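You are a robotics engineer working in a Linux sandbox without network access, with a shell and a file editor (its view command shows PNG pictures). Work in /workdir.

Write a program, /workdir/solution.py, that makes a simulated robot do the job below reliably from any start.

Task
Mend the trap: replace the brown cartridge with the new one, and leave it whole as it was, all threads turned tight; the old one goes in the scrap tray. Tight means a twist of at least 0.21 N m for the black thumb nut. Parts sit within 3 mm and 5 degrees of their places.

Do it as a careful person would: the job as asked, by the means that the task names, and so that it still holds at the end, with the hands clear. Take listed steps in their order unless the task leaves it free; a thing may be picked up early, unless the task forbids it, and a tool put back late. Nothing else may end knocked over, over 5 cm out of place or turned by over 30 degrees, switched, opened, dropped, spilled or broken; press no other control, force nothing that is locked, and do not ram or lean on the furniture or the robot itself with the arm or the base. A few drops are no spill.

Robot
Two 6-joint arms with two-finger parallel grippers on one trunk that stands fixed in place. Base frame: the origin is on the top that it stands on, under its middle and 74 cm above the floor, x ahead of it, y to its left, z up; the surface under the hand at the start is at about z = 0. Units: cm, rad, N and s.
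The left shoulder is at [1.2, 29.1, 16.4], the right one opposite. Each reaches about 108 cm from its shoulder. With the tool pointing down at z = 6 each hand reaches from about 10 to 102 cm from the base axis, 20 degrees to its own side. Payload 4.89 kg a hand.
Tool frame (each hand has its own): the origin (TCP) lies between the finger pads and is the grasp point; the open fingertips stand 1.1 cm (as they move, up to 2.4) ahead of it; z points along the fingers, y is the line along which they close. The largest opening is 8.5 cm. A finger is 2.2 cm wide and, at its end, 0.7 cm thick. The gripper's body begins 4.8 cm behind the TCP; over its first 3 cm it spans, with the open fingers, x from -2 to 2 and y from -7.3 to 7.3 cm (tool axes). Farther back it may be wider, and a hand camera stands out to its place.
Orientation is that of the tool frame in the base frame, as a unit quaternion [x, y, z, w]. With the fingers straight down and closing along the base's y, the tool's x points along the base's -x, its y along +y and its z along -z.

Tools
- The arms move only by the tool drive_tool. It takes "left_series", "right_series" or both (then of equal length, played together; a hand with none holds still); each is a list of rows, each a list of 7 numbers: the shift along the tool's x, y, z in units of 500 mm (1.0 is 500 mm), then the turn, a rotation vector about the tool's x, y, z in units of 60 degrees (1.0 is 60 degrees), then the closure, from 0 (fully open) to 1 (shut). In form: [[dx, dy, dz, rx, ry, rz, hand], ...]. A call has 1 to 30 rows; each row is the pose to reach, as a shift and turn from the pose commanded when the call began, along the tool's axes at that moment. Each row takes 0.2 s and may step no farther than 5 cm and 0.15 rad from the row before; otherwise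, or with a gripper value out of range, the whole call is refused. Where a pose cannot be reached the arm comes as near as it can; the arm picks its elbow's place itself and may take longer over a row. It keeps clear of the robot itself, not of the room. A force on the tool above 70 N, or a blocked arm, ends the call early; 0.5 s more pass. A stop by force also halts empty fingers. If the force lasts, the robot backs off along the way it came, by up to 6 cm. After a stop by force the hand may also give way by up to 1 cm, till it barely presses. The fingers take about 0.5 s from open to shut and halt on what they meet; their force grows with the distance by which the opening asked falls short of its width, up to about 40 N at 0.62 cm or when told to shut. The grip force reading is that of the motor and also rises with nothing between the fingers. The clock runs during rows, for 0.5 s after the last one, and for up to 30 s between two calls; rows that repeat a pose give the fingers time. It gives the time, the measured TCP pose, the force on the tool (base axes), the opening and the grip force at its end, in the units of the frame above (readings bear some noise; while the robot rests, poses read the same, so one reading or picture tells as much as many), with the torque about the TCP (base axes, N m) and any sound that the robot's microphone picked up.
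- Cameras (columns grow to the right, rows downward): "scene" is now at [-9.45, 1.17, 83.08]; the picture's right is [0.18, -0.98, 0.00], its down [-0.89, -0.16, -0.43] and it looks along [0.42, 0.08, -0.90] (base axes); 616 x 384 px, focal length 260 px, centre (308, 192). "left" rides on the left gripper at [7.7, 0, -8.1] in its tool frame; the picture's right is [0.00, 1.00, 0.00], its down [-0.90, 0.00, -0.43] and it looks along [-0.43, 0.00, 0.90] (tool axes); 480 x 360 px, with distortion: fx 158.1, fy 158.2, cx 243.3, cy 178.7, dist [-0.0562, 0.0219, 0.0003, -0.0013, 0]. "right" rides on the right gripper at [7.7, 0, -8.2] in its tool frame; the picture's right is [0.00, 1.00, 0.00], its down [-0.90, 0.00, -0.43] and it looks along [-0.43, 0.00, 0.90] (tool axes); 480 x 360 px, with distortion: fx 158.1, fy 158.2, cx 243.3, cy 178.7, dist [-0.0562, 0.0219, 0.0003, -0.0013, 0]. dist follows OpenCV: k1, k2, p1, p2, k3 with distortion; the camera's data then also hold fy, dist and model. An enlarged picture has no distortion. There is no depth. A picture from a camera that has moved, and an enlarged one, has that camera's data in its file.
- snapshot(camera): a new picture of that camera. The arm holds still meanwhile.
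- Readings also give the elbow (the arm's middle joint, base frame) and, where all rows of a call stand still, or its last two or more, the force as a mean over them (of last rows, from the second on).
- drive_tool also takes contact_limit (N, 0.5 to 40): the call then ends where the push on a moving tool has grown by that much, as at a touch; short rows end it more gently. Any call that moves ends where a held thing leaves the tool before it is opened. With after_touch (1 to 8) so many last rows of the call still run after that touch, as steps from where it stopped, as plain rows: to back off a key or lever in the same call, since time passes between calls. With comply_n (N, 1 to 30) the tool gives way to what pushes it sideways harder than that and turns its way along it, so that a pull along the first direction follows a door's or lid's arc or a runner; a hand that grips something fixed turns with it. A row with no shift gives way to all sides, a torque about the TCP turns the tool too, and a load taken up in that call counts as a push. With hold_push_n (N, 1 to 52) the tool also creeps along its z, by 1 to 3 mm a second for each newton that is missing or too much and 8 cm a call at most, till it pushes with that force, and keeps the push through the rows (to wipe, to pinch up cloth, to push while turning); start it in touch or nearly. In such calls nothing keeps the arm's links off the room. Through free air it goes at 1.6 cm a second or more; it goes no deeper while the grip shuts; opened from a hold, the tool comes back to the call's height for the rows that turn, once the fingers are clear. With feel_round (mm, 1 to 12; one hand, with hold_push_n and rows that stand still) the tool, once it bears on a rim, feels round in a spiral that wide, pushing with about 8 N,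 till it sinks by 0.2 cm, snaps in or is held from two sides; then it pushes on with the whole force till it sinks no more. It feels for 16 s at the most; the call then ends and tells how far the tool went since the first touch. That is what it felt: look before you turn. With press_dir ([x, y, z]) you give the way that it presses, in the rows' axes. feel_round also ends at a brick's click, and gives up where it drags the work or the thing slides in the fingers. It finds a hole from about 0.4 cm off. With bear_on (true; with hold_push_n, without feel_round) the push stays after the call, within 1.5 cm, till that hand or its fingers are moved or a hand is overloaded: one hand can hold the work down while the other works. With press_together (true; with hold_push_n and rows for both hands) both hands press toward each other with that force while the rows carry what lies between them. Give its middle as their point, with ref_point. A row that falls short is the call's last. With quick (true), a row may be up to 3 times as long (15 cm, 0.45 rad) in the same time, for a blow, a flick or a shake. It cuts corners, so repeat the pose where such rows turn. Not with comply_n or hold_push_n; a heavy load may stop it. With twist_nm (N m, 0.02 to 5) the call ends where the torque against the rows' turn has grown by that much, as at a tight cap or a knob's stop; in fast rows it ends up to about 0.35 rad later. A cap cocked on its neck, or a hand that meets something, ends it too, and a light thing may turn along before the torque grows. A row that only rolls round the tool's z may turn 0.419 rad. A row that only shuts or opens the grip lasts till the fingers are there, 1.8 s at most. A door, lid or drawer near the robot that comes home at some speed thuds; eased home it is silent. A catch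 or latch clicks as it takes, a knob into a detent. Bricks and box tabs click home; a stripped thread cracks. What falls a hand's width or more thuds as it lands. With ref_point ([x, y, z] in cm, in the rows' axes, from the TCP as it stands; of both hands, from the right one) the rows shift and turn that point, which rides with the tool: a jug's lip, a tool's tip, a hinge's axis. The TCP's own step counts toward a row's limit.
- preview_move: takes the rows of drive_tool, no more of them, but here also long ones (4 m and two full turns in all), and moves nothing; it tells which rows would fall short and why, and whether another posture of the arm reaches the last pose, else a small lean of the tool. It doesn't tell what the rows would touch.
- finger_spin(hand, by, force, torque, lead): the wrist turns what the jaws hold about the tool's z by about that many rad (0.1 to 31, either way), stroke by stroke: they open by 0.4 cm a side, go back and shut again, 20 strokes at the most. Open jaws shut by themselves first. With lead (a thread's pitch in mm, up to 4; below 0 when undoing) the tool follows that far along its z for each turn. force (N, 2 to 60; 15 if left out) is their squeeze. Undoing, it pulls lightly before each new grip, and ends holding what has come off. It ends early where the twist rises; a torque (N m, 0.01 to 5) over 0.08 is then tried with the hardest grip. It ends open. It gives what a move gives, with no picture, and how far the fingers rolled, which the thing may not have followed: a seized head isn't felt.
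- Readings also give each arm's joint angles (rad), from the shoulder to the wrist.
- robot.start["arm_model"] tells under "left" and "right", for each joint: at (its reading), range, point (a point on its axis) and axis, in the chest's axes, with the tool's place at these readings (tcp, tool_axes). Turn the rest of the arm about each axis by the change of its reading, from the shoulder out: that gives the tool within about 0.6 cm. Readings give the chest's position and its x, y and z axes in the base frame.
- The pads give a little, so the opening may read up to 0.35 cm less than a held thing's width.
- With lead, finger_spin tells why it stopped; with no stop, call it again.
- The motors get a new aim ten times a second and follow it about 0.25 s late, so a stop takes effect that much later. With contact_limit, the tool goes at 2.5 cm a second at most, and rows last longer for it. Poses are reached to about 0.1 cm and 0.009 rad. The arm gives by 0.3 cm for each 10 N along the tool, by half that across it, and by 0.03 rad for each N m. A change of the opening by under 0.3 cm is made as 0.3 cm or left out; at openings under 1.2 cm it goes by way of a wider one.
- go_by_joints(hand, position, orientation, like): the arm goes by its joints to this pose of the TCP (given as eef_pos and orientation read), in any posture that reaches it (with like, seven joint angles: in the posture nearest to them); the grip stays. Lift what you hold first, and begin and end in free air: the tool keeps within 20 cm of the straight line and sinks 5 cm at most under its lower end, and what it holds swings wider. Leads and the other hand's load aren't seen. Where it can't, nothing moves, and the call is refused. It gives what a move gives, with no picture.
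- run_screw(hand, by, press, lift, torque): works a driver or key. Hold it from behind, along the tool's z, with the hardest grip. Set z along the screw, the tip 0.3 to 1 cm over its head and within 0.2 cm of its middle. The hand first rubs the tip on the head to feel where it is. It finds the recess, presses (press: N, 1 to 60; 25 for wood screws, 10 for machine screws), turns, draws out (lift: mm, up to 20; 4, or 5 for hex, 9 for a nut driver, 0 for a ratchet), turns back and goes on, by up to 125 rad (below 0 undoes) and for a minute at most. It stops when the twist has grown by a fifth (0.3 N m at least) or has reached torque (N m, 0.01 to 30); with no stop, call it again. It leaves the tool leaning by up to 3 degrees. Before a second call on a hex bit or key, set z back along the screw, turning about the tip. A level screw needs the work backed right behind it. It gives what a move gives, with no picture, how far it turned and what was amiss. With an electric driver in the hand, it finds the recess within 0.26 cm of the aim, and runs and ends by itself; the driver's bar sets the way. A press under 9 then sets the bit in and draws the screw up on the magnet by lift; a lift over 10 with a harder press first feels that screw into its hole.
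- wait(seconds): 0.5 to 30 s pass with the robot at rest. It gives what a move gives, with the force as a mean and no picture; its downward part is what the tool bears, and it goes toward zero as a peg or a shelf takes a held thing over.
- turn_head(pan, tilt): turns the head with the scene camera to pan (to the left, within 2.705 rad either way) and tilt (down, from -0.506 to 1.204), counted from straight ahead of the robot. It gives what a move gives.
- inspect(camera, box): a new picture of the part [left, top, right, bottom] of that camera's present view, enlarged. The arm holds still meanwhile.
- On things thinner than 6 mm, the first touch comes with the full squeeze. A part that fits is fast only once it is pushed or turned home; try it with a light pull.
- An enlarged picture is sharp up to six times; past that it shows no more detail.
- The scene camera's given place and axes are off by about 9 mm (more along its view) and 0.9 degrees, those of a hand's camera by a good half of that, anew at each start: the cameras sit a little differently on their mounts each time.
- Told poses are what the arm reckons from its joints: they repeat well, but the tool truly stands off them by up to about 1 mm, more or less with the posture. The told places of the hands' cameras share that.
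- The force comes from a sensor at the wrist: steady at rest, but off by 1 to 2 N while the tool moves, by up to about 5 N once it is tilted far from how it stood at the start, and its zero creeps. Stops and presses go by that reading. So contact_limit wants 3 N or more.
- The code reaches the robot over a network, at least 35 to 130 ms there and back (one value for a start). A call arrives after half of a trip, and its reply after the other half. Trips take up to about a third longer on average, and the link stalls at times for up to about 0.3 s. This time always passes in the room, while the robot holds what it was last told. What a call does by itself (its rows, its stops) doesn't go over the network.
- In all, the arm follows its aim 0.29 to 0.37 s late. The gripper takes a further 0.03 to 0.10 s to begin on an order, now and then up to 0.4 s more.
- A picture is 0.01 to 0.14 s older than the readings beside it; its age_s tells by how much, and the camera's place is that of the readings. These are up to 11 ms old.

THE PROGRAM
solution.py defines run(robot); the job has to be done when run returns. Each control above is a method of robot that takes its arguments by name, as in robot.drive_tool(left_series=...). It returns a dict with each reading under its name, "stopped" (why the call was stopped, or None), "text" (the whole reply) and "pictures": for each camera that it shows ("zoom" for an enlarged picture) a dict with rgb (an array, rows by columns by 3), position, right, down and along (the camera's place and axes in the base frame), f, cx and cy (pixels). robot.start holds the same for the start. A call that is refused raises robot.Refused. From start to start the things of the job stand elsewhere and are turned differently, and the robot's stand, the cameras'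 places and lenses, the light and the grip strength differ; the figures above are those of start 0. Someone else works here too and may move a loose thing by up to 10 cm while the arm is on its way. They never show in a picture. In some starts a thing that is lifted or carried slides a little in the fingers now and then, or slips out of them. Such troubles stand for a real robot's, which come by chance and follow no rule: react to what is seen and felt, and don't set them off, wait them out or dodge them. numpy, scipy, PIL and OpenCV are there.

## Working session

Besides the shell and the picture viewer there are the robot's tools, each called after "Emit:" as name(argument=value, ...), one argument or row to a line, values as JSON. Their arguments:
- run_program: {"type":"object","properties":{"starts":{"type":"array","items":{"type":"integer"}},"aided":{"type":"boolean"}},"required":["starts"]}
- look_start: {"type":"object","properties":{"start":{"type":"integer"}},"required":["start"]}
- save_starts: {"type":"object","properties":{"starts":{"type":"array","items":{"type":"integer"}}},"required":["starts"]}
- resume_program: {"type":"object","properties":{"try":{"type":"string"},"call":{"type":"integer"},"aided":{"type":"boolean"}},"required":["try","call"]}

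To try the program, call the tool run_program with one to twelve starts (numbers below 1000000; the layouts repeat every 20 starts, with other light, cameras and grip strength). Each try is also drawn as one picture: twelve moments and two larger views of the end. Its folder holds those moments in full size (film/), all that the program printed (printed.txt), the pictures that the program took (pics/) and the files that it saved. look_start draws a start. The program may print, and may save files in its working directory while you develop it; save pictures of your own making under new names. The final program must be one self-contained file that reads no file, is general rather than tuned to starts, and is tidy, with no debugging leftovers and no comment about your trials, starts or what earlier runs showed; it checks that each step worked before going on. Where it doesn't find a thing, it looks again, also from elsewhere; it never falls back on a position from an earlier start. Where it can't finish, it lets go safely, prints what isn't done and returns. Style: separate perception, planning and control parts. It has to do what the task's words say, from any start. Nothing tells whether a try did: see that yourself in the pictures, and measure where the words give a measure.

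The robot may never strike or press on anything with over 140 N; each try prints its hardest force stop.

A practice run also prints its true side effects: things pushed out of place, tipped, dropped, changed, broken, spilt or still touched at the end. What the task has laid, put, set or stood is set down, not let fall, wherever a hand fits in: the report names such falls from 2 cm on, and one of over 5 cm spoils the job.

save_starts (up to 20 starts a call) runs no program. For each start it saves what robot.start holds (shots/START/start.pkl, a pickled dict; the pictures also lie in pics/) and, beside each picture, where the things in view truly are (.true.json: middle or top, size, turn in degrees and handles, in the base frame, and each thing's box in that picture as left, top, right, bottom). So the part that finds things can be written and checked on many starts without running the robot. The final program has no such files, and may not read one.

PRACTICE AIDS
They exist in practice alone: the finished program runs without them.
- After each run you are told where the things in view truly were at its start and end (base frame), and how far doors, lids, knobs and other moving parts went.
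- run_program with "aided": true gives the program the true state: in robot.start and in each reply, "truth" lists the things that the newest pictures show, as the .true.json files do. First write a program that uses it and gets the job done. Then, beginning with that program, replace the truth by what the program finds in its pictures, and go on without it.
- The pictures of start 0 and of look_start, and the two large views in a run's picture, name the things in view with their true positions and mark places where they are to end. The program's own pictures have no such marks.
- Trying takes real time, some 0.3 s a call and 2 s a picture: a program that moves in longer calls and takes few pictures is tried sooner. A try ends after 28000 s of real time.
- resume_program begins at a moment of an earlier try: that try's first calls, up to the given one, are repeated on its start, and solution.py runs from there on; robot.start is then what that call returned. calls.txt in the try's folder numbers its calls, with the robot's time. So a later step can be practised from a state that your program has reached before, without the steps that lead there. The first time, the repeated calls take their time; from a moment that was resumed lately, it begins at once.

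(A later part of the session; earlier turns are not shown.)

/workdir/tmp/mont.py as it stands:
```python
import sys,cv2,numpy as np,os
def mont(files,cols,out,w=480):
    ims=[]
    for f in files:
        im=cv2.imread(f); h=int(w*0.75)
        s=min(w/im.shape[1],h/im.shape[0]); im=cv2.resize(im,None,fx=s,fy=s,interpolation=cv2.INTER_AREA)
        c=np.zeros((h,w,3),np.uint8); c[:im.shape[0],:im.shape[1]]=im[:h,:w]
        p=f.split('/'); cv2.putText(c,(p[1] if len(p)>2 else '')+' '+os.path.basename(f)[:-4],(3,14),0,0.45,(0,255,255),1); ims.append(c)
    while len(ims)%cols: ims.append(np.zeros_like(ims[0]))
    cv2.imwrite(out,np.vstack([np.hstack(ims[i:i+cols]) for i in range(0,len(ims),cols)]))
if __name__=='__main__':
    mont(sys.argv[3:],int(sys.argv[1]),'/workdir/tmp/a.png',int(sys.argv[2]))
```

```bash
cd /workdir; cat runs/006_start0/printed.txt | cut -c1-600
```

```text
left           t=2.1 pos=[50.   36.   44.03] rv=[-0.002  0.     0.002] w=8.52 g=0.1 F=[ 0.2 -0.6  0.1] T=[0.08 0.01 0.  ] stop=None
       ["left joints allow a turn about the tool's z of: [2.793, -3.142]"]
[0.61, 40.39, 58.49]
r              t=5.9 pos=[28.49 -4.98 24.  ] rv=[0. 0. 0.] w=8.52 g=0.1 F=[0.  0.1 0.6] T=[-0.03 -0.02  0.01] stop=None
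       ["right joints allow a turn about the tool's z of: [2.269, -3.665]"]
R [25.5, 29, 6] 0:row 2:  the other arm;  4.6 | 0.8:ok | 1.57:ok | 2.3:ok | -0.8:ok | -1.57:ok | -2.3:row 1: joint 6 at its end (1 is at the shoulder);  4.7 | -3.1:row 1: joint 6 at its end (1 is at the shoulder);  11.6
R [25.5, 36, 6] 0:ok | 0.8:ok | 1.57:ok | 2.3:ok | -0.8:ok | -1.57:ok | -2.3:row 1: joint 6 at its end (1 is at the shoulder);  6.1 | -3.1:row 1: joint 6 at its end (1 is at the shoulder);  14.4
R [16, 29, 6] 0:row 1:  the other arm;  6.9 | 0.8:row 1:  the other arm;  8.8 | 1.57:row 1:  the other arm;  9.5 | 2.3:row 1:  the other arm;  7.1 | -0.8:row 1:  the other arm;  8.5 | -1.57:row 1:  the other arm;  7.0 | -2.3:row 1:  the other arm;  9.1 | -3.1:row 1: joint 6 at its end (1 is at the shoulder);  13.3
R [36, 34, 6] 0:ok | 0.8:ok | 1.57:ok | 2.3:ok | -0.8:ok | -1.57:ok | -2.3:row 1: joint 6 at its end (1 is at the shoulder);  4.2 | -3.1:row 1: joint 6 at its end (1 is at the shoulder);  12.7
R [23.5, 9.4, 14] 0:ok | 0.8:ok | 1.57:ok | 2.3:ok | -0.8:ok | -1.57:ok | -2.3:row 1: joint 6 at its end (1 is at the shoulder);  1.5 | -3.1:row 1: joint 6 at its end (1 is at the shoulder);  4.8
R [23.5, 12.3, 5] 0:ok | 0.8:ok | 1.57:ok | 2.3:ok | -0.8:ok | -1.57:ok | -2.3:row 1: joint 6 at its end (1 is at the shoulder);  1.9 | -3.1:row 1: joint 6 at its end (1 is at the shoulder);  5.7
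R [15.5, 0.2, 5] 0:ok | 0.8:ok | 1.57:ok | 2.3:ok | -0.8:ok | -1.57:ok | -2.3:row 1: joint 6 at its end (1 is at the shoulder);  1.5 | -3.1:row 1: joint 6 at its end (1 is at the shoulder);  4.5
R [11.5, -5.7, 5] 0:ok | 0.8:ok | 1.57:ok | 2.3:ok | -0.8:ok | -1.57:ok | -2.3:row 1: joint 6 at its end (1 is at the shoulder);  1.8 | -3.1:row 1: joint 6 at its end (1 is at the shoulder);  5.4
R [6.6, -11.2, 5] 0:ok | 0.8:ok | 1.57:ok | 2.3:ok | -0.8:ok | -1.57:ok | -2.3:row 1: joint 6 at its end (1 is at the shoulder);  2.7 | -3.1:row 1: joint 6 at its end (1 is at the shoulder);  7.2
R [14.3, -19.8, 5] 0:ok | 0.8:ok | 1.57:ok | 2.3:ok | -0.8:ok | -1.57:ok | -2.3:ok | -3.1:row 1: joint 6 at its end (1 is at the shoulder);  4.5
R [16.7, -17.6, 5] 0:ok | 0.8:ok | 1.57:ok | 2.3:ok | -0.8:ok | -1.57:ok | -2.3:ok | -3.1:row 1: joint 6 at its end (1 is at the shoulder);  3.8
R [22.5, -20.7, 5] 0:ok | 0.8:ok | 1.57:ok | 2.3:ok | -0.8:ok | -1.57:ok | -2.3:ok | -3.1:row 1: joint 6 at its end (1 is at the shoulder);  2.6
R [43.8, 0, 5] 0:ok | 0.8:ok | 1.57:ok | 2.3:ok | -0.8:ok | -1.57:ok | -2.3:ok | -3.1:row 1: joint 6 at its end (1 is at the shoulder);  3.3
R [12, 10, 3] 0:ok | 0.8:ok | 1.57:ok | 2.3:ok | -0.8:ok | -1.57:ok | -2.3:row 1: joint 6 at its end (1 is at the shoulder);  3.6 | -3.1:row 1: joint 6 at its end (1 is at the shoulder);  7.8
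R [8, 10, 3] 0:ok | 0.8:ok | 1.57:ok | 2.3:ok | -0.8:ok | -1.57:row 2:  the other arm;  9.7 | -2.3:row 1: joint 6 at its end (1 is at the shoulder);  4.7 | -3.1:row 1: joint 6 at its end (1 is at the shoulder);  9.3
R [4, 0, 3] 0:row 1:  the robot's body;  2.3 | 0.8:row 2:  the robot's body;  8.3 | 1.57:row 1:  the robot's body;  1.6 | 2.3:row 2:  the robot's body;  8.5 | -0.8:row 2:  the robot's body;  8.3 | -1.57:row 1:  the robot's body;  1.7 | -2.3:row 1: joint 6 at its end (1 is at the shoulder);  4.6 | -3.1:row 1: joint 6 at its end (1 is at the shoulder);  9.0
R [4, -5, 3] 0:row 2:  the robot's body;  7.6 | 0.8:row 2:  the robot's body;  19.0 | 1.57:row 2:  the robot's body;  3.1 | 2.3:row 2:  the robot's body;  4.0 | -0.8:row 2:  the robot's body;  18.9 | -1.57:row 2:  the robot's body;  3.1 | -2.3:row 1: joint 6 at its end (1 is at the shoulder);  4.1 | -3.1:row 1: joint 6 at its end (1 is at the shoulder);  8.5
R [8, -22, 5] 0:row 2:  the robot's body;  2.0 | 0.8:row 2:  the robot's body;  8.9 | 1.57:row 2:  the robot's body;  2.0 | 2.3:row 2:  the robot's body;  12.0 | -0.8:row 2:  the robot's body;  12.1 | -1.57:row 2:  the robot's body;  2.0 | -2.3:row 2:  the robot's body;  2.0 | -3.1:row 1: joint 6 at its end (1 is at the shoulder);  6.4
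R [10, -25, 5] 0:row 2:  the robot's body;  10.6 | 0.8:row 2:  the robot's body;  10.8 | 1.57:row 1:  the robot's body;  0.7 | 2.3:row 1:  the robot's body;  1.0 | -0.8:row 1:  the robot's body;  1.0 | -1.57:row 1:  the robot's body;  0.8 | -2.3:row 2:  the robot's body;  9.6 | -3.1:row 1: joint 6 at its end (1 is at the shoulder);  5.2
R [17, -28, 5] 0:row 2:  the robot's body;  10.9 | 0.8:row 2:  the robot's body;  16.2 | 1.57:row 1:  the robot's body;  0.6 | 2.3:row 2:  the robot's body;  16.9 | -0.8:row 2:  the robot's body;  16.6 | -1.57:row 1:  the robot's body;  0.5 | -2.3:row 2:  the robot's body;  16.5 | -3.1:row 1: joint 6 at its end (1 is at the shoulder);  1.1
R [0, -15, 5] 0:ok | 0.8:ok | 1.57:ok | 2.3:ok | -0.8:ok | -1.57:ok | -2.3:row 1: joint 6 at its end (1 is at the shoulder);  4.9 | -3.1:row 1: joint 6 at its end (1 is at the shoulder);  10.1
R [5, -18, 5] 0:ok | 0.8:ok | 1.57:ok | 2.3:ok | -0.8:ok | -1.57:ok | -2.3:row 1: joint 6 at its end (1 is at the shoulder);  2.3 | -3.1:row 1: joint 6 at its end (1 is at the shoulder);  7.8
```

```bash
cd /workdir; cat > dev/base.py <<'E'
import numpy as np, cv2, json, time
from scipy.spatial.transform import Rotation as R
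DOWN = R.from_quat([0, 1, 0, 0])
def upright(yaw): return R.from_euler('z', yaw) * DOWN
class Arm:
    def __init__(s, robot, side):
        s.robot, s.side = robot, side
        s.truth = []
        s.note(robot.start)
        s.closure = float(np.clip(1 - s.width / 8.5, 0, 1)) if s.grip < 5 else 1.0
        s.sync()
    def sync(s):
        s.cp=s.pos.copy(); s.cr=s.rot
        j=s.last[s.side+'_joint angles']
        guess=j[0]-j[6] if s.side=='right' else j[6]-j[0]
        y=np.arctan2(*(-s.rot.apply([1,0,0]))[[1,0]])
        s.yaw=y+2*np.pi*round((guess-y)/(2*np.pi))
    def note(s, r):
        if s.side + '_eef_pos' in r:
            s.last = r
            s.pos = np.array(r[s.side + '_eef_pos'], float)
            s.rot = R.from_quat(r[s.side + '_orientation'])
            s.width = r[s.side + '_width']; s.grip = r[s.side + '_finger_force']
            s.force = np.array(r.get(s.side + '_mean force',r[s.side + '_contact_force'])); s.torque = np.array(r[s.side + '_torque'])
        if r.get('truth'): s.truth = r['truth']
        return r
    def show(s, tag=''):
        print(f"{tag:12s} t={s.last['time']} pos={s.pos} e={np.round(s.pos-s.cp,2)} yaw={s.yaw:.2f} rv={np.round((s.rot*upright(s.yaw).inv()).as_rotvec(),3)} w={s.width} g={s.grip} F={s.force} T={s.torque}")
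        extra=[l for l in s.last['text'].split('\n') if not l.startswith(('left','right','chest','head','time'))]
        if extra: print('      ',extra)
    def drive(s, rows, **kw):
        return s.note(s.robot.drive_tool(**{s.side + '_series': [[float(v) for v in r] for r in rows]}, **kw))
    def move(s, pos=None, yaw=None, step=4.0, turn=0.14, hold=1, **kw):
        pos=s.cp.copy() if pos is None else np.array(pos,float); yaw=s.yaw if yaw is None else yaw
        n = int(max(1, np.ceil(np.linalg.norm(pos-s.cp) / step), np.ceil(abs(yaw-s.yaw) / turn)))
        way=[(s.cp+(pos-s.cp)*k/n, s.yaw+(yaw-s.yaw)*k/n) for k in range(1,n+1)]+[(pos,yaw)]*hold
        while way:
            part,way=way[:30],way[30:]
            rows=[]
            for p,y in part:
                w=(s.cr.inv()*upright(s.yaw)).as_rotvec()+[0,0,-(y-s.yaw)] if abs(y-s.yaw)>3 else (s.cr.inv()*upright(y)).as_rotvec()
                rows.append([*(s.cr.inv().apply(p-s.cp)/50),*(w/np.radians(60)),s.closure])
            r=s.drive(rows,**kw)
            if r['stopped'] or 'hold_push_n' in kw or 'comply_n' in kw: s.sync(); return r
            s.cp,s.yaw=part[-1][0].copy(),part[-1][1]; s.cr=upright(s.yaw)
        return r
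    def jaws(s, width):
        s.closure = float(np.clip(1 - width / 8.5, 0, 1))
        r=s.drive([[0] * 6 + [s.closure]] * 3)
        if r['stopped']: s.sync()
        return r
    def zoom(s, pt, half, name=None):
        cam = s.rot.inv().apply(np.asarray(pt) - s.pos) - [7.7, 0, -8.1]
        z = cam @ [-0.428, 0, 0.904]
        u = 243.3 + 158.1 * cam[1] / z; v = 178.7 + 158.1 * (cam @ [-0.904, 0, -0.428]) / z
        h = max(30, 158.1 * half / z); w = h * 4 / 3
        u = np.clip(u, w, 480 - w); v = np.clip(v, h, 360 - h)
        r = s.note(s.robot.inspect(camera=s.side, box=[int(u - w), int(v - h), int(u + w), int(v + h)]))
        return r['pictures']['zoom']
    def snap(s): return s.note(s.robot.snapshot(camera=s.side))['pictures'][s.side]
def things(t,name):
    return [x for x in t if x['name']==name]
def tr(a,name):
    print('   TRUTH',[(x['name'][:9],x['centre'],x['yaw'],x['tilt']) for x in a.truth if name in x['name'] and 'centre' in x])
E
cat > dev/e5.py <<'E'
def run(robot):
    l = Arm(robot,'left')
    l.move([50,36,44],0)
    a=Arm(robot,'right')
    T=np.array([28.5,-5,0.])
    a.move([a.pos[0],a.pos[1],34],0); a.move(T+[0,0,34]); a.jaws(4.4)
    for k,(N,P) in enumerate(((T+[0,4.4,0],[14,6,0]),(T+[0,-4.4,0],[14,-2,0]))):
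        a.move(N+[0,0,18],-2.1); a.show('above')
        z=14.1
        a.move(N+[0,0,z],contact_limit=5); a.show('at')
        for i in range(14):
            a.jaws(0); a.show('grip')
            if i==0:
                a.move(yaw=-1.9,turn=0.02,hold=2); a.show('break')
            z+=0.125*5.6/6.283
            try:
                a.move(N+[0,0,z],3.5,turn=0.41,hold=2)
            except robot.Refused as e:
                print('refused',e)
                a.move(None,3.5,turn=0.41,hold=2); a.move(N+[0,0,z])
            a.show(f'stroke{i}')
            a.move(N+[0,0,z+0.2],hold=3); a.show('pull')
            if a.force[2]>-2.0 and i>2: break
            a.move(N+[0,0,z]); a.jaws(4.4); a.move(None,-2.1,turn=0.41)
        a.zoom(N+[0,0,13],3); tr(a,'thumb')
        a.move(N+[0,0,z+1.0],contact_limit=5); a.show('lift')
        a.move(N+[0,0,20]); a.move(None,0,turn=0.41)
        a.zoom(a.pos-[0,0,1.5],3); tr(a,'thumb')
        a.move(np.array(P)+[0,0,20]); a.move(np.array(P)+[0,0,5]); a.move(np.array(P)+[0,0,2.2],contact_limit=4,step=0.25); a.show('down')
        a.jaws(4.4); a.zoom(a.pos-[0,0,1.5],3); tr(a,'thumb')
        a.move(np.array(P)+[0,0,20])
    a.move(T+[0,0,20],0); a.zoom(T+[0,0,11],6)
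E
cat dev/base.py dev/e5.py > solution.py
```

```text
(no output)
```

Emit:
run_program(
  starts=[0],
  aided=true,
)

```text
start 0: the program ran to its end; ended at 233 s after 112 calls; force stops 0; side effects: none; picture: runs/007_start0/film.png
truly, at the start (base frame, cm): new cartridge middle [28.0, -20.1, 2.8], turned 31.0 degrees; clear trap hood middle [28.5, -5.0, 6.8], turned -90.0 degrees; red clamp bar middle [28.5, -5.0, 10.9], turned -90.0 degrees; black thumb nut middle [28.5, -0.6, 12.4], turned -90.0 degrees; black thumb nut middle [28.5, -9.4, 12.4], turned -90.0 degrees; brown cartridge middle [28.5, -5.0, 6.1], turned -90.0 degrees; scrap tray top [30.5, 19.0, 0.4], turned -90.0 degrees; cream stem knob middle [43.5, -30.0, 2.8], turned 90.0 degrees; cream stem knob middle [43.5, -36.0, 2.8], turned 90.0 degrees; cream stem knob middle [36.9, -30.0, 2.8], turned -90.0 degrees; cream stem knob middle [36.9, -36.0, 2.8], turned -90.0 degrees; leaflet middle [56.9, 0.9, 13.3], turned -80.0 degrees; fittings board middle [33.5, -33.0, 1.5], turned -90.0 degrees; centring ring middle [32.9, -30.0, 1.8], turned -90.0 degrees; centring ring middle [32.9, -36.0, 1.8], turned -90.0 degrees; hose nipple middle [28.3, -30.0, 2.6], turned -90.0 degrees
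truly, at the end (base frame, cm): new cartridge middle [28.0, -20.1, 2.8], turned 31.0 degrees; clear trap hood middle [28.5, -5.0, 6.8], turned -90.0 degrees; red clamp bar middle [28.5, -5.0, 10.9], turned -90.0 degrees; black thumb nut middle [14.0, 6.0, 0.9], turned 154.0 degrees; black thumb nut middle [13.9, -2.0, 0.9], turned 164.0 degrees; brown cartridge middle [28.5, -5.0, 6.1], turned -90.0 degrees; scrap tray top [30.5, 19.0, 0.4], turned -90.0 degrees; leaflet middle [56.9, 0.9, 13.3], turned -80.0 degrees; scrap tray middle [30.5, 19.0, 2.0], turned -90.0 degrees; hose nipple middle [28.3, -30.0, 2.6], turned -90.0 degrees; knurled union nut middle [23.5, -29.7, 1.9], turned -90.0 degrees; cream stem knob middle [36.9, -30.0, 2.8], turned -90.0 degrees; centring ring middle [32.9, -30.0, 1.8], turned -90.0 degrees; cream stem knob middle [43.5, -30.0, 2.8], turned 90.0 degrees; fittings board middle [33.5, -33.0, 1.5], turned -90.0 degrees; blanking plug middle [28.3, -36.0, 2.6], turned -90.0 degrees
pos=[28.44 -9.42 14.54] e=[-0.06 -0.02 -0.01] yaw=3.50 rv=[-0.002  0.002 -0.002] w=3.0 g=39.2 F=[ 0.3  -0.42  0.98] T=[-0.05 -0.02  0.  ]
pull         t=174.7 pos=[28.44 -9.42 14.54] e=[-0.06 -0.02 -0.21] yaw=3.50 rv=[-0.     0.002 -0.004] w=3.0 g=39.6 F=[ 0.7   0.87 -5.33] T=[-0.05 -0.02 -0.01]
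grip         t=182.5 pos=[28.46 -9.45 14.59] e=[-0.04 -0.05  0.04] yaw=-2.10 rv=[ 0.001 -0.002 -0.003] w=2.96 g=40.5 F=[ 1.53 -0.33  0.79] T=[-0.07  0.04  0.01]
stroke4      t=186.4 pos=[28.43 -9.42 14.7 ] e=[-0.07 -0.02  0.04] yaw=3.50 rv=[ 0.002  0.002 -0.002] w=2.96 g=39.8 F=[ 0.61 -0.65  0.94] T=[ 0.12  0.04 -0.01]
pull         t=187.9 pos=[28.43 -9.42 14.7 ] e=[-0.07 -0.02 -0.16] yaw=3.50 rv=[ 0.002  0.002 -0.002] w=2.96 g=40.2 F=[ 1.26 -0.05 -5.01] T=[0.09 0.07 0.  ]
grip         t=195.9 pos=[28.45 -9.44 14.67] e=[-0.05 -0.04  0.01] yaw=-2.10 rv=[-0.002 -0.001 -0.003] w=2.88 g=39.8 F=[ 0.51 -0.44  0.82] T=[0.01 0.02 0.02]
stroke5      t=199.8 pos=[28.44 -9.44 14.8 ] e=[-0.06 -0.04  0.03] yaw=3.50 rv=[ 0.002  0.002 -0.   ] w=2.88 g=39.8 F=[ 0.81 -0.4   0.93] T=[-0.04  0.11 -0.03]
pull         t=201.3 pos=[28.44 -9.44 14.8 ] e=[-0.06 -0.04 -0.17] yaw=3.50 rv=[ 0.002  0.002 -0.   ] w=2.88 g=39.8 F=[ 1.46  0.77 -5.01] T=[-0.02  0.11 -0.02]
grip         t=209.2 pos=[28.46 -9.46 14.78] e=[-0.04 -0.06  0.01] yaw=-2.10 rv=[-0.002 -0.001 -0.003] w=2.96 g=39.6 F=[ 0.14 -0.19  0.58] T=[0.01 0.06 0.  ]
stroke6      t=213.1 pos=[28.46 -9.42 14.9 ] e=[-0.04 -0.02  0.02] yaw=3.50 rv=[ 0.001 -0.006 -0.002] w=2.96 g=39.2 F=[ 0.26 -0.25 -0.43] T=[ 0.06  0.07 -0.01]
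pull         t=214.6 pos=[28.48 -9.41 15.09] e=[-0.02 -0.01  0.01] yaw=3.50 rv=[ 0.001 -0.006 -0.004] w=2.96 g=38.8 F=[-0.25 -0.2  -0.52] T=[ 0.02 -0.03  0.  ]
   TRUTH [('black thu', [14.0, 6.0, 0.9], 154.0, 0), ('black thu', [28.5, -9.4, 13.4], -4.0, 0)]
lift         t=215.9 pos=[28.45 -9.42 15.88] e=[-0.05 -0.02  0.  ] yaw=3.50 rv=[ 0.001 -0.006 -0.004] w=2.96 g=39.4 F=[ 0.6 -0.6  0.3] T=[ 0.06  0.07 -0.01]
   TRUTH [('black thu', [14.0, 6.0, 0.9], 154.0, 0), ('black thu', [28.4, -9.4, 18.3], 164.0, 0)]
down         t=227.1 pos=[13.99 -2.    2.61] e=[0. 0. 0.] yaw=-0.01 rv=[-0.    -0.004  0.   ] w=2.88 g=37.4 F=[0.4 0.1 0.3] T=[-0.02  0.01  0.  ]
       ["stopped in row 13 (right hand): the force on the tool changed by as much as was asked; the commanded pose now lies on the row's line, as far along as the tool got"]
   TRUTH [('black thu', [14.0, 6.0, 0.9], 154.0, 0), ('black thu', [13.9, -2.0, 0.9], 164.0, 0)]
```

```bash
cd /workdir; cat runs/007_start0/printed.txt | cut -c1-260
```

```text
above        t=11.1 pos=[28.52 -0.57 17.96] e=[ 0.02  0.03 -0.04] yaw=-2.10 rv=[-0.     0.004 -0.002] w=4.44 g=0.1 F=[0.1 0.  0.1] T=[-0.02  0.    0.01]
at           t=13.6 pos=[28.46 -0.59 14.1 ] e=[-0.04  0.01  0.  ] yaw=-2.10 rv=[-0.     0.004 -0.002] w=4.44 g=0.2 F=[0.1 0.  1.3] T=[0.   0.01 0.02]
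grip         t=15.1 pos=[28.48 -0.6  14.13] e=[-0.02 -0.    0.03] yaw=-2.10 rv=[-0.001  0.002 -0.002] w=3.0 g=39.6 F=[0.29 0.24 1.25] T=[-0.07  0.07 -0.02]
break        t=18.4 pos=[28.49 -0.61 14.13] e=[-0.01 -0.01  0.03] yaw=-1.90 rv=[-0.001  0.004 -0.002] w=3.0 g=40.4 F=[ 0.32 -0.17  0.2 ] T=[0.06 0.04 0.  ]
stroke0      t=22.3 pos=[28.49 -0.61 14.23] e=[-0.01 -0.01  0.02] yaw=3.50 rv=[ 0.004  0.003 -0.   ] w=3.0 g=39.6 F=[-0.09 -0.43  0.52] T=[-0.01  0.03  0.01]
pull         t=23.8 pos=[28.49 -0.61 14.23] e=[-0.01 -0.01 -0.18] yaw=3.50 rv=[ 0.004  0.003 -0.002] w=3.0 g=39.8 F=[ 0.78  0.59 -5.29] T=[-0.07 -0.02  0.03]
grip         t=31.6 pos=[28.5  -0.6  14.23] e=[ 0.   -0.    0.02] yaw=-2.10 rv=[-0.001 -0.003  0.001] w=2.96 g=39.7 F=[ 0.21 -0.25  0.27] T=[-0.02 -0.02  0.  ]
stroke1      t=35.5 pos=[28.5  -0.6  14.34] e=[ 0.   -0.    0.02] yaw=3.50 rv=[-0.004  0.001 -0.   ] w=2.96 g=39.9 F=[0.67 0.52 0.78] T=[-0.1   0.14  0.03]
pull         t=37.0 pos=[28.5  -0.6  14.34] e=[ 0.   -0.   -0.18] yaw=3.50 rv=[-0.004  0.001 -0.   ] w=2.96 g=39.5 F=[ 1.31  1.14 -5.24] T=[-0.1   0.08  0.04]
grip         t=44.8 pos=[28.5  -0.58 14.33] e=[0.   0.02 0.01] yaw=-2.10 rv=[-0.002 -0.001 -0.002] w=2.92 g=38.9 F=[-0.16  0.51  0.45] T=[-0.04 -0.07  0.02]
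stroke2      t=48.7 pos=[28.53 -0.59 14.46] e=[0.03 0.01 0.03] yaw=3.50 rv=[-0.002 -0.    -0.   ] w=2.92 g=39.3 F=[0.63 0.62 0.36] T=[-0.02  0.11  0.  ]
pull         t=50.1 pos=[28.53 -0.59 14.46] e=[ 0.03  0.01 -0.17] yaw=3.50 rv=[-0.002 -0.    -0.002] w=2.92 g=39.4 F=[ 1.38  0.96 -5.47] T=[-0.03  0.12 -0.01]
grip         t=58.0 pos=[28.52 -0.58 14.44] e=[0.02 0.02 0.01] yaw=-2.10 rv=[ 0.003  0.002 -0.002] w=3.0 g=39.8 F=[-0.93  0.38  0.48] T=[-0.01  0.01  0.01]
stroke3      t=61.9 pos=[28.53 -0.59 14.57] e=[0.03 0.01 0.02] yaw=3.50 rv=[ 0.004  0.001 -0.004] w=3.0 g=39.7 F=[0.88 0.9  0.52] T=[0.   0.09 0.01]
pull         t=63.4 pos=[28.52 -0.58 14.57] e=[ 0.02  0.02 -0.18] yaw=3.50 rv=[ 0.004  0.001 -0.004] w=3.0 g=39.6 F=[ 1.44  0.84 -5.3 ] T=[-0.01  0.11  0.  ]
grip         t=71.2 pos=[28.51 -0.58 14.54] e=[ 0.01  0.02 -0.01] yaw=-2.10 rv=[-0.002  0.003 -0.002] w=2.96 g=39.9 F=[-0.12  0.75  0.68] T=[-0.02  0.08  0.03]
stroke4      t=75.1 pos=[28.56 -0.59 14.61] e=[ 0.06  0.01 -0.05] yaw=3.50 rv=[ 0.001  0.004 -0.002] w=2.96 g=39.5 F=[0.81 0.6  0.73] T=[-0.03  0.06  0.03]
pull         t=76.6 pos=[28.56 -0.59 14.61] e=[ 0.06  0.01 -0.25] yaw=3.50 rv=[ 0.001  0.004 -0.004] w=2.96 g=40.3 F=[ 1.23  0.84 -5.51] T=[0.02 0.06 0.  ]
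grip         t=84.4 pos=[28.52 -0.59 14.68] e=[0.02 0.01 0.02] yaw=-2.10 rv=[0.001 0.003 0.001] w=2.92 g=39.5 F=[-0.06  0.2   0.8 ] T=[0.05 0.06 0.01]
stroke5      t=88.3 pos=[28.53 -0.59 14.8 ] e=[0.03 0.01 0.03] yaw=3.50 rv=[ 0.002  0.    -0.   ] w=2.92 g=40.2 F=[0.42 0.35 0.76] T=[-0.02 -0.02 -0.01]
pull         t=89.8 pos=[28.53 -0.59 14.8 ] e=[ 0.03  0.01 -0.17] yaw=3.50 rv=[ 0.002  0.    -0.   ] w=2.92 g=39.6 F=[ 0.86  0.71 -4.66] T=[0.   0.02 0.01]
grip         t=97.5 pos=[28.51 -0.59 14.77] e=[0.01 0.01 0.  ] yaw=-2.10 rv=[-0.001  0.002  0.004] w=2.96 g=39.0 F=[-0.42 -0.12  0.38] T=[ 0.04 -0.08  0.  ]
stroke6      t=101.5 pos=[28.52 -0.59 14.85] e=[ 0.02  0.01 -0.03] yaw=3.50 rv=[-0.003  0.004 -0.002] w=2.96 g=38.6 F=[0.82 0.02 0.43] T=[0.   0.08 0.  ]
pull         t=103.0 pos=[28.51 -0.61 15.05] e=[ 0.01 -0.01 -0.03] yaw=3.50 rv=[-0.003  0.004 -0.002] w=2.96 g=39.5 F=[ 0.17  0.15 -0.02] T=[-0.04  0.02  0.  ]
   TRUTH [('black thu', [28.5, -0.6, 13.3], -5.0, 0), ('black thu', [28.5, -9.4, 12.4], -90.0, 0)]
lift         t=104.3 pos=[28.49 -0.6  15.88] e=[-0.01 -0.    0.  ] yaw=3.50 rv=[-0.003  0.004 -0.002] w=2.96 g=38.8 F=[ 0.3  0.5 -0.4] T=[-0.09  0.04 -0.02]
   TRUTH [('black thu', [28.5, -0.6, 18.2], 155.0, 0), ('black thu', [28.5, -9.4, 12.4], -90.0, 0)]
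down         t=114.8 pos=[14.01  6.01  2.59] e=[0. 0. 0.] yaw=0.01 rv=[0.002 0.    0.   ] w=2.96 g=38.8 F=[0.8 0.6 0.9] T=[-0.06  0.12  0.01]
       ["stopped in row 13 (right hand): the force on the tool changed by as much as was asked; the commanded pose now lies on the row's line, as far along as the tool got"]
   TRUTH [('black thu', [14.0, 6.0, 0.9], 154.0, 0), ('black thu', [28.5, -9.4, 12.4], -90.0, 0)]
above        t=122.5 pos=[28.48 -9.4  18.04] e=[-0.02  0.    0.04] yaw=-2.10 rv=[ 0.     0.    -0.003] w=4.44 g=0.1 F=[ 0.  -0.1  0. ] T=[0. 0. 0.]
at           t=124.9 pos=[28.44 -9.42 14.14] e=[-0.06 -0.02  0.04] yaw=-2.10 rv=[-0.001  0.002 -0.002] w=4.44 g=0.1 F=[ 0.6  0.  -0.1] T=[0.   0.08 0.01]
grip         t=126.4 pos=[28.47 -9.43 14.17] e=[-0.03 -0.03  0.07] yaw=-2.10 rv=[-0.002 -0.004 -0.003] w=3.0 g=40.4 F=[ 1.54 -0.59  0.84] T=[-0.05 -0.06  0.  ]
break        t=129.7 pos=[28.47 -9.44 14.17] e=[-0.03 -0.04  0.07] yaw=-1.90 rv=[-0.    -0.003 -0.002] w=3.0 g=40.2 F=[ 0.66 -0.08  0.71] T=[-0.04  0.06 -0.02]
stroke0      t=133.6 pos=[28.46 -9.41 14.29] e=[-0.04 -0.01  0.08] yaw=3.50 rv=[-0.004  0.001  0.001] w=3.0 g=40.1 F=[0.15 0.03 0.49] T=[-0.04  0.04  0.02]
pull         t=135.1 pos=[28.46 -9.41 14.29] e=[-0.04 -0.01 -0.12] yaw=3.50 rv=[-0.004  0.001  0.001] w=3.0 g=39.8 F=[ 0.87  1.09 -5.45] T=[-0.07  0.    0.04]
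grip         t=142.9 pos=[28.47 -9.44 14.26] e=[-0.03 -0.04  0.05] yaw=-2.10 rv=[ 0.     0.    -0.002] w=2.96 g=40.7 F=[ 0.36 -0.65  0.57] T=[0.06 0.02 0.02]
stroke1      t=146.8 pos=[28.47 -9.41 14.35] e=[-0.03 -0.01  0.03] yaw=3.50 rv=[ 0.002  0.002 -0.002] w=2.96 g=39.7 F=[ 0.64 -0.69  0.41] T=[0.03 0.1  0.01]
pull         t=148.3 pos=[28.47 -9.41 14.35] e=[-0.03 -0.01 -0.17] yaw=3.50 rv=[ 0.002  0.002 -0.002] w=2.96 g=40.0 F=[ 1.4   0.38 -5.17] T=[-0.03  0.05  0.03]
grip         t=156.1 pos=[28.47 -9.43 14.31] e=[-0.03 -0.03 -0.01] yaw=-2.10 rv=[-0.004 -0.    -0.002] w=2.92 g=39.9 F=[ 1.01 -0.16  1.02] T=[-0.01  0.13 -0.02]
stroke2      t=160.0 pos=[28.46 -9.42 14.44] e=[-0.04 -0.02  0.01] yaw=3.50 rv=[-0.003  0.004 -0.004] w=2.92 g=39.7 F=[ 0.36 -0.91  0.61] T=[ 0.02 -0.01  0.01]
pull         t=161.5 pos=[28.46 -9.42 14.44] e=[-0.04 -0.02 -0.19] yaw=3.50 rv=[-0.003  0.004 -0.006] w=2.92 g=39.4 F=[ 0.93  0.22 -3.25] T=[ 0.01  0.09 -0.01]
grip         t=169.3 pos=[28.47 -9.45 14.45] e=[-0.03 -0.05  0.02] yaw=-2.10 rv=[-0.002 -0.001  0.001] w=3.0 g=39.5 F=[ 0.51 -0.1   0.74] T=[0.01 0.07 0.04]
stroke3      t=173.2 pos=[28.44 -9.42 14.54] e=[-0.06 -0.02 -0.01] yaw=3.50 rv=[-0.002  0.002 -0.002] w=3.0 g=39.2 F=[ 0.3  -0.42  0.98] T=[-0.05 -0.02  0.  ]
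pull         t=174.7 pos=[28.44 -9.42 14.54] e=[-0.06 -0.02 -0.21] yaw=3.50 rv=[-0.     0.002 -0.004] w=3.0 g=39.6 F=[ 0.7   0.87 -5.33] T=[-0.05 -0.02 -0.01]
grip         t=182.5 pos=[28.46 -9.45 14.59] e=[-0.04 -0.05  0.04] yaw=-2.10 rv=[ 0.001 -0.002 -0.003] w=2.96 g=40.5 F=[ 1.53 -0.33  0.79] T=[-0.07  0.04  0.01]
stroke4      t=186.4 pos=[28.43 -9.42 14.7 ] e=[-0.07 -0.02  0.04] yaw=3.50 rv=[ 0.002  0.002 -0.002] w=2.96 g=39.8 F=[ 0.61 -0.65  0.94] T=[ 0.12  0.04 -0.01]
pull         t=187.9 pos=[28.43 -9.42 14.7 ] e=[-0.07 -0.02 -0.16] yaw=3.50 rv=[ 0.002  0.002 -0.002] w=2.96 g=40.2 F=[ 1.26 -0.05 -5.01] T=[0.09 0.07 0.  ]
grip         t=195.9 pos=[28.45 -9.44 14.67] e=[-0.05 -0.04  0.01] yaw=-2.10 rv=[-0.002 -0.001 -0.003] w=2.88 g=39.8 F=[ 0.51 -0.44  0.82] T=[0.01 0.02 0.02]
stroke5      t=199.8 pos=[28.44 -9.44 14.8 ] e=[-0.06 -0.04  0.03] yaw=3.50 rv=[ 0.002  0.002 -0.   ] w=2.88 g=39.8 F=[ 0.81 -0.4   0.93] T=[-0.04  0.11 -0.03]
pull         t=201.3 pos=[28.44 -9.44 14.8 ] e=[-0.06 -0.04 -0.17] yaw=3.50 rv=[ 0.002  0.002 -0.   ] w=2.88 g=39.8 F=[ 1.46  0.77 -5.01] T=[-0.02  0.11 -0.02]
grip         t=209.2 pos=[28.46 -9.46 14.78] e=[-0.04 -0.06  0.01] yaw=-2.10 rv=[-0.002 -0.001 -0.003] w=2.96 g=39.6 F=[ 0.14 -0.19  0.58] T=[0.01 0.06 0.  ]
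stroke6      t=213.1 pos=[28.46 -9.42 14.9 ] e=[-0.04 -0.02  0.02] yaw=3.50 rv=[ 0.001 -0.006 -0.002] w=2.96 g=39.2 F=[ 0.26 -0.25 -0.43] T=[ 0.06  0.07 -0.01]
pull         t=214.6 pos=[28.48 -9.41 15.09] e=[-0.02 -0.01  0.01] yaw=3.50 rv=[ 0.001 -0.006 -0.004] w=2.96 g=38.8 F=[-0.25 -0.2  -0.52] T=[ 0.02 -0.03  0.  ]
   TRUTH [('black thu', [14.0, 6.0, 0.9], 154.0, 0), ('black thu', [28.5, -9.4, 13.4], -4.0, 0)]
lift         t=215.9 pos=[28.45 -9.42 15.88] e=[-0.05 -0.02  0.  ] yaw=3.50 rv=[ 0.001 -0.006 -0.004] w=2.96 g=39.4 F=[ 0.6 -0.6  0.3] T=[ 0.06  0.07 -0.01]
   TRUTH [('black thu', [14.0, 6.0, 0.9], 154.0, 0), ('black thu', [28.4, -9.4, 18.3], 164.0, 0)]
down         t=227.1 pos=[13.99 -2.    2.61] e=[0. 0. 0.] yaw=-0.01 rv=[-0.    -0.004  0.   ] w=2.88 g=37.4 F=[0.4 0.1 0.3] T=[-0.02  0.01  0.  ]
       ["stopped in row 13 (right hand): the force on the tool changed by as much as was asked; the commanded pose now lies on the row's line, as far along as the tool got"]
   TRUTH [('black thu', [14.0, 6.0, 0.9], 154.0, 0), ('black thu', [13.9, -2.0, 0.9], 164.0, 0)]
```

```bash
cd /workdir; python3 tmp/mont.py 4 480 $(ls runs/007_start0/pics/*.png | tail -n +4); tail -3 runs/007_start0/calls.txt
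```

```text
110 230.7 s drive_tool
111 232.7 s drive_tool
112 232.8 s inspect
```

View /workdir/tmp/a.png

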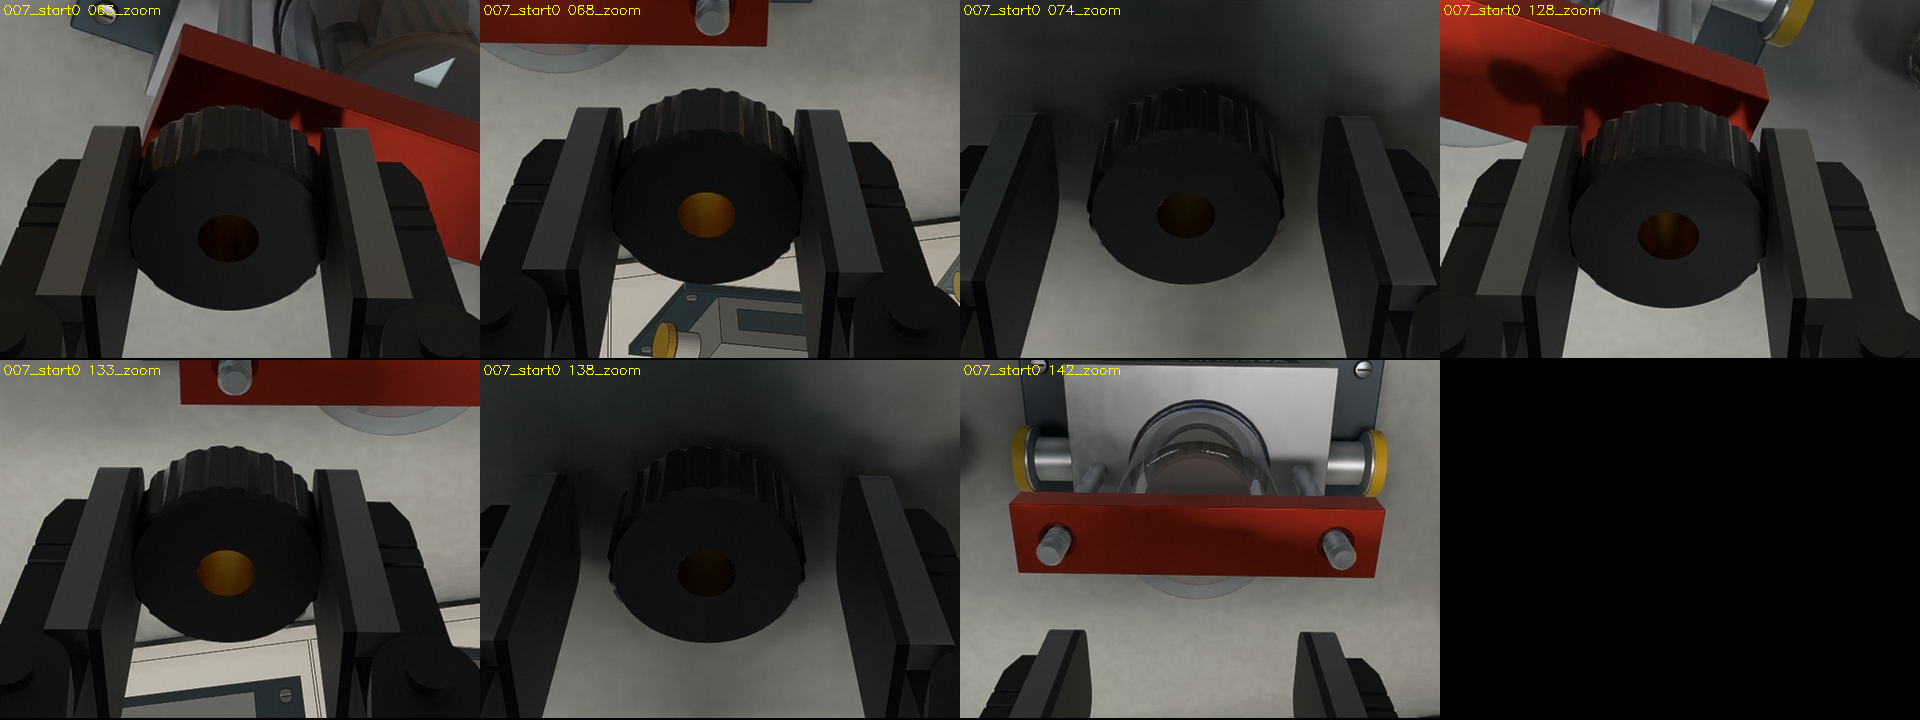

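```bash
cd /workdir; cat > dev/e6.py <<'E'
def run(robot):
    a=Arm(robot,'right')
    T=np.array([28.5,-5,0.]); Y=np.pi/2
    def Z(p,z): return np.array([p[0],p[1],z],float)
    a.move(Z(T,18),Y,turn=0.14); a.move(Z(T,14)); a.move(Z(T,12.85),contact_limit=4); a.show('at bar')
    a.jaws(0); a.show('grip'); a.zoom(Z(T,11.5),6)
    a.move(Z(T,15.5),contact_limit=6); a.show('lift'); a.move(Z(T,20)); a.zoom(a.pos-[0,0,1.4],6); tr(a,'bar')
    P=[16,-12]
    a.move(Z(P,20)); a.move(Z(P,4)); a.move(Z(P,2),contact_limit=4,step=0.25); a.show('down'); a.jaws(4.4); a.move(Z(P,10)); a.zoom(Z(P,1.2),6); tr(a,'bar')
    a.move(Z(P,18)); a.jaws(7.6); a.move(Z(T,18)); a.zoom(Z(T,8),6)
    a.move(Z(T,13)); a.move(Z(T,9.3),contact_limit=4); a.show('at hood')
    a.jaws(0); a.show('grip'); a.zoom(Z(T,7),5)
    a.move(Z(T,11),contact_limit=15); a.show('lift'); a.move(Z(T,22)); a.zoom(a.pos-[0,0,2.4],5); tr(a,'hood')
    P=[40,-8]
    a.move(Z(P,22)); a.move(Z(P,7)); a.move(Z(P,5.5),contact_limit=4,step=0.25); a.show('down'); a.jaws(7.6); a.zoom(Z(P,3.5),5); a.move(Z(P,13)); a.zoom(Z(P,3.5),6); tr(a,'hood')
    a.move(Z(P,20)); a.jaws(6); a.move(Z(T,20)); a.zoom(Z(T,7),6)
    a.move(Z(T,12)); a.move(Z(T,8.3),contact_limit=4); a.show('at cart')
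    a.jaws(0); a.show('grip'); a.zoom(Z(T,7),4)
    a.move(Z(T,10.5),contact_limit=20); a.show('lift'); a.move(Z(T,20)); a.zoom(a.pos-[0,0,2.2],4); tr(a,'brown')
    P=[30.5,18]
    a.move(Z(P,20),0.8); a.move(Z(P,6.5)); a.move(Z(P,4.8),contact_limit=4,step=0.25); a.show('down'); a.jaws(6); a.move(Z(P,13)); a.zoom(Z(P,3.5),8); tr(a,'brown')
    a.move(Z(P,20)); a.move(Z(T,18),0); a.zoom(Z(T,5),6); a.zoom(Z(T,4),3)
    a.move(Z(T+[7,0,0],18),0); a.zoom(Z(T,4),3);  a.zoom(Z(T,5),6)
    a.move(Z(T+[-6,0,0],26),0); a.snap()
    r=robot.inspect(camera='scene',box=[230,130,430,255])
E
cat dev/base.py dev/e6.py > solution.py
```

```text
(no output)
```

Emit:
resume_program(
  try="007_start0",
  call=112,
  aided=true,
)

```text
start 0: the program ran to its end; ended at 302 s after 59 calls; force stops 0; side effects: none; picture: runs/008_start0/film.png
truly, at the start (base frame, cm): new cartridge middle [28.0, -20.1, 2.8], turned 31.0 degrees; clear trap hood middle [28.5, -5.0, 6.8], turned -90.0 degrees; red clamp bar middle [28.5, -5.0, 10.9], turned -90.0 degrees; black thumb nut middle [28.5, -0.6, 12.4], turned -90.0 degrees; black thumb nut middle [28.5, -9.4, 12.4], turned -90.0 degrees; brown cartridge middle [28.5, -5.0, 6.1], turned -90.0 degrees; scrap tray top [30.5, 19.0, 0.4], turned -90.0 degrees; cream stem knob middle [43.5, -30.0, 2.8], turned 90.0 degrees; cream stem knob middle [43.5, -36.0, 2.8], turned 90.0 degrees; cream stem knob middle [36.9, -30.0, 2.8], turned -90.0 degrees; cream stem knob middle [36.9, -36.0, 2.8], turned -90.0 degrees; leaflet middle [56.9, 0.9, 13.3], turned -80.0 degrees; fittings board middle [33.5, -33.0, 1.5], turned -90.0 degrees; centring ring middle [32.9, -30.0, 1.8], turned -90.0 degrees; centring ring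 middle [32.9, -36.0, 1.8], turned -90.0 degrees; hose nipple middle [28.3, -30.0, 2.6], turned -90.0 degrees
truly, at the end (base frame, cm): new cartridge middle [28.0, -20.1, 2.8], turned 31.0 degrees; clear trap hood middle [40.0, -8.0, 3.5], turned -90.0 degrees; red clamp bar middle [15.9, -11.9, 0.6], turned -90.0 degrees; black thumb nut middle [14.0, 6.0, 0.9], turned 154.0 degrees; black thumb nut middle [13.9, -2.0, 0.9], turned 164.0 degrees; brown cartridge middle [30.5, 18.0, 3.2], turned -134.0 degrees; scrap tray top [30.5, 19.0, 0.4], turned -90.0 degrees; knurled union nut middle [23.5, -29.7, 1.9], turned -90.0 degrees; hose nipple middle [28.3, -30.0, 2.6], turned -90.0 degrees; scrap tray middle [30.5, 19.0, 2.0], turned -90.0 degrees; centring ring middle [32.9, -30.0, 1.8], turned -90.0 degrees; cream stem knob middle [36.9, -30.0, 2.8], turned -90.0 degrees; leaflet middle [56.9, 0.9, 13.3], turned -80.0 degrees; cream stem knob middle [43.5, -30.0, 2.8], turned 90.0 degrees; knurled union nut middle [23.5, -36.3, 1.9], turned -90.0 degrees; blanking plug middle [28.3, -36.0, 2.6], turned -90.0 degrees
s=[28.47 -5.02 12.88] e=[-0.03 -0.02  0.03] yaw=1.57 rv=[ 0.001 -0.001 -0.006] w=2.4 g=39.5 F=[ 0.2  -0.48  0.7 ] T=[0.02 0.06 0.01]
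lift         t=242.1 pos=[28.45 -5.02 15.48] e=[-0.05 -0.02 -0.02] yaw=1.57 rv=[ 0.004 -0.001 -0.006] w=2.4 g=39.1 F=[ 0.5  0.4 -1.2] T=[-0.05  0.07  0.  ]
   TRUTH [('red clamp', [28.5, -5.0, 18.0], -90.0, 0)]
down         t=249.0 pos=[ 15.9  -11.94   2.6 ] e=[0. 0. 0.] yaw=1.57 rv=[ 0.004 -0.001 -0.   ] w=2.4 g=40.3 F=[ 0.7 -0.1  0.6] T=[0.13 0.06 0.  ]
       ["stopped in row 8 (right hand): the force on the tool changed by as much as was asked; the commanded pose now lies on the row's line, as far along as the tool got"]
   TRUTH [('red clamp', [15.9, -11.9, 0.6], -90.0, 0)]
at hood      t=260.2 pos=[28.49 -4.92  9.27] e=[-0.01  0.08 -0.03] yaw=1.57 rv=[ 0.     0.003 -0.   ] w=7.6 g=0.1 F=[0.  0.4 1.2] T=[-0.07 -0.02  0.  ]
grip         t=261.7 pos=[28.48 -4.93  9.3 ] e=[-0.02  0.07  0.  ] yaw=1.57 rv=[ 0.     0.003 -0.   ] w=5.8 g=39.9 F=[ 0.35 -0.6   1.25] T=[ 0.08  0.04 -0.01]
lift         t=263.4 pos=[28.47 -4.93 10.93] e=[-0.03  0.07 -0.07] yaw=1.57 rv=[ 0.     0.003 -0.   ] w=5.8 g=39.4 F=[ 0.5 -1.3 -0.6] T=[0.17 0.07 0.  ]
   TRUTH [('clear tra', [28.5, -5.0, 19.5], -90.0, 0)]
down         t=270.0 pos=[40.02 -7.91  5.99] e=[0. 0. 0.] yaw=1.57 rv=[ 0.     0.003 -0.   ] w=5.8 g=39.3 F=[ 0.1 -0.6  1. ] T=[ 0.09 -0.01  0.01]
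       ["stopped in row 6 (right hand): the force on the tool changed by as much as was asked; the commanded pose now lies on the row's line, as far along as the tool got"]
   TRUTH [('clear tra', [40.0, -8.0, 3.5], -90.0, 0)]
at cart      t=281.4 pos=[28.47 -5.    8.32] e=[-0.03  0.    0.02] yaw=1.57 rv=[-0.001 -0.004 -0.   ] w=6.0 g=0.1 F=[ 0.4 -0.4  0.1] T=[0.05 0.04 0.02]
grip         t=282.9 pos=[28.47 -5.    8.34] e=[-0.03  0.    0.04] yaw=1.57 rv=[-0.001 -0.004 -0.   ] w=4.0 g=39.6 F=[ 0.36 -0.49  0.68] T=[0.02 0.06 0.02]
lift         t=284.8 pos=[28.49 -5.03 10.49] e=[-0.01 -0.03 -0.01] yaw=1.57 rv=[-0.001 -0.004 -0.   ] w=4.0 g=39.1 F=[ 0.2 -0.6 -0.7] T=[0.09 0.04 0.  ]
   TRUTH [('brown car', [28.5, -5.0, 17.7], -90.0, 0)]
down         t=292.0 pos=[30.5  17.91  5.45] e=[0. 0. 0.] yaw=0.80 rv=[-0.004 -0.006 -0.   ] w=4.0 g=39.5 F=[ 0.6 -0.6  0.8] T=[0.06 0.06 0.01]
       ["stopped in row 6 (right hand): the force on the tool changed by as much as was asked; the commanded pose now lies on the row's line, as far along as the tool got"]
   TRUTH [('brown car', [30.5, 18.0, 3.2], -134.0, 0)]
```

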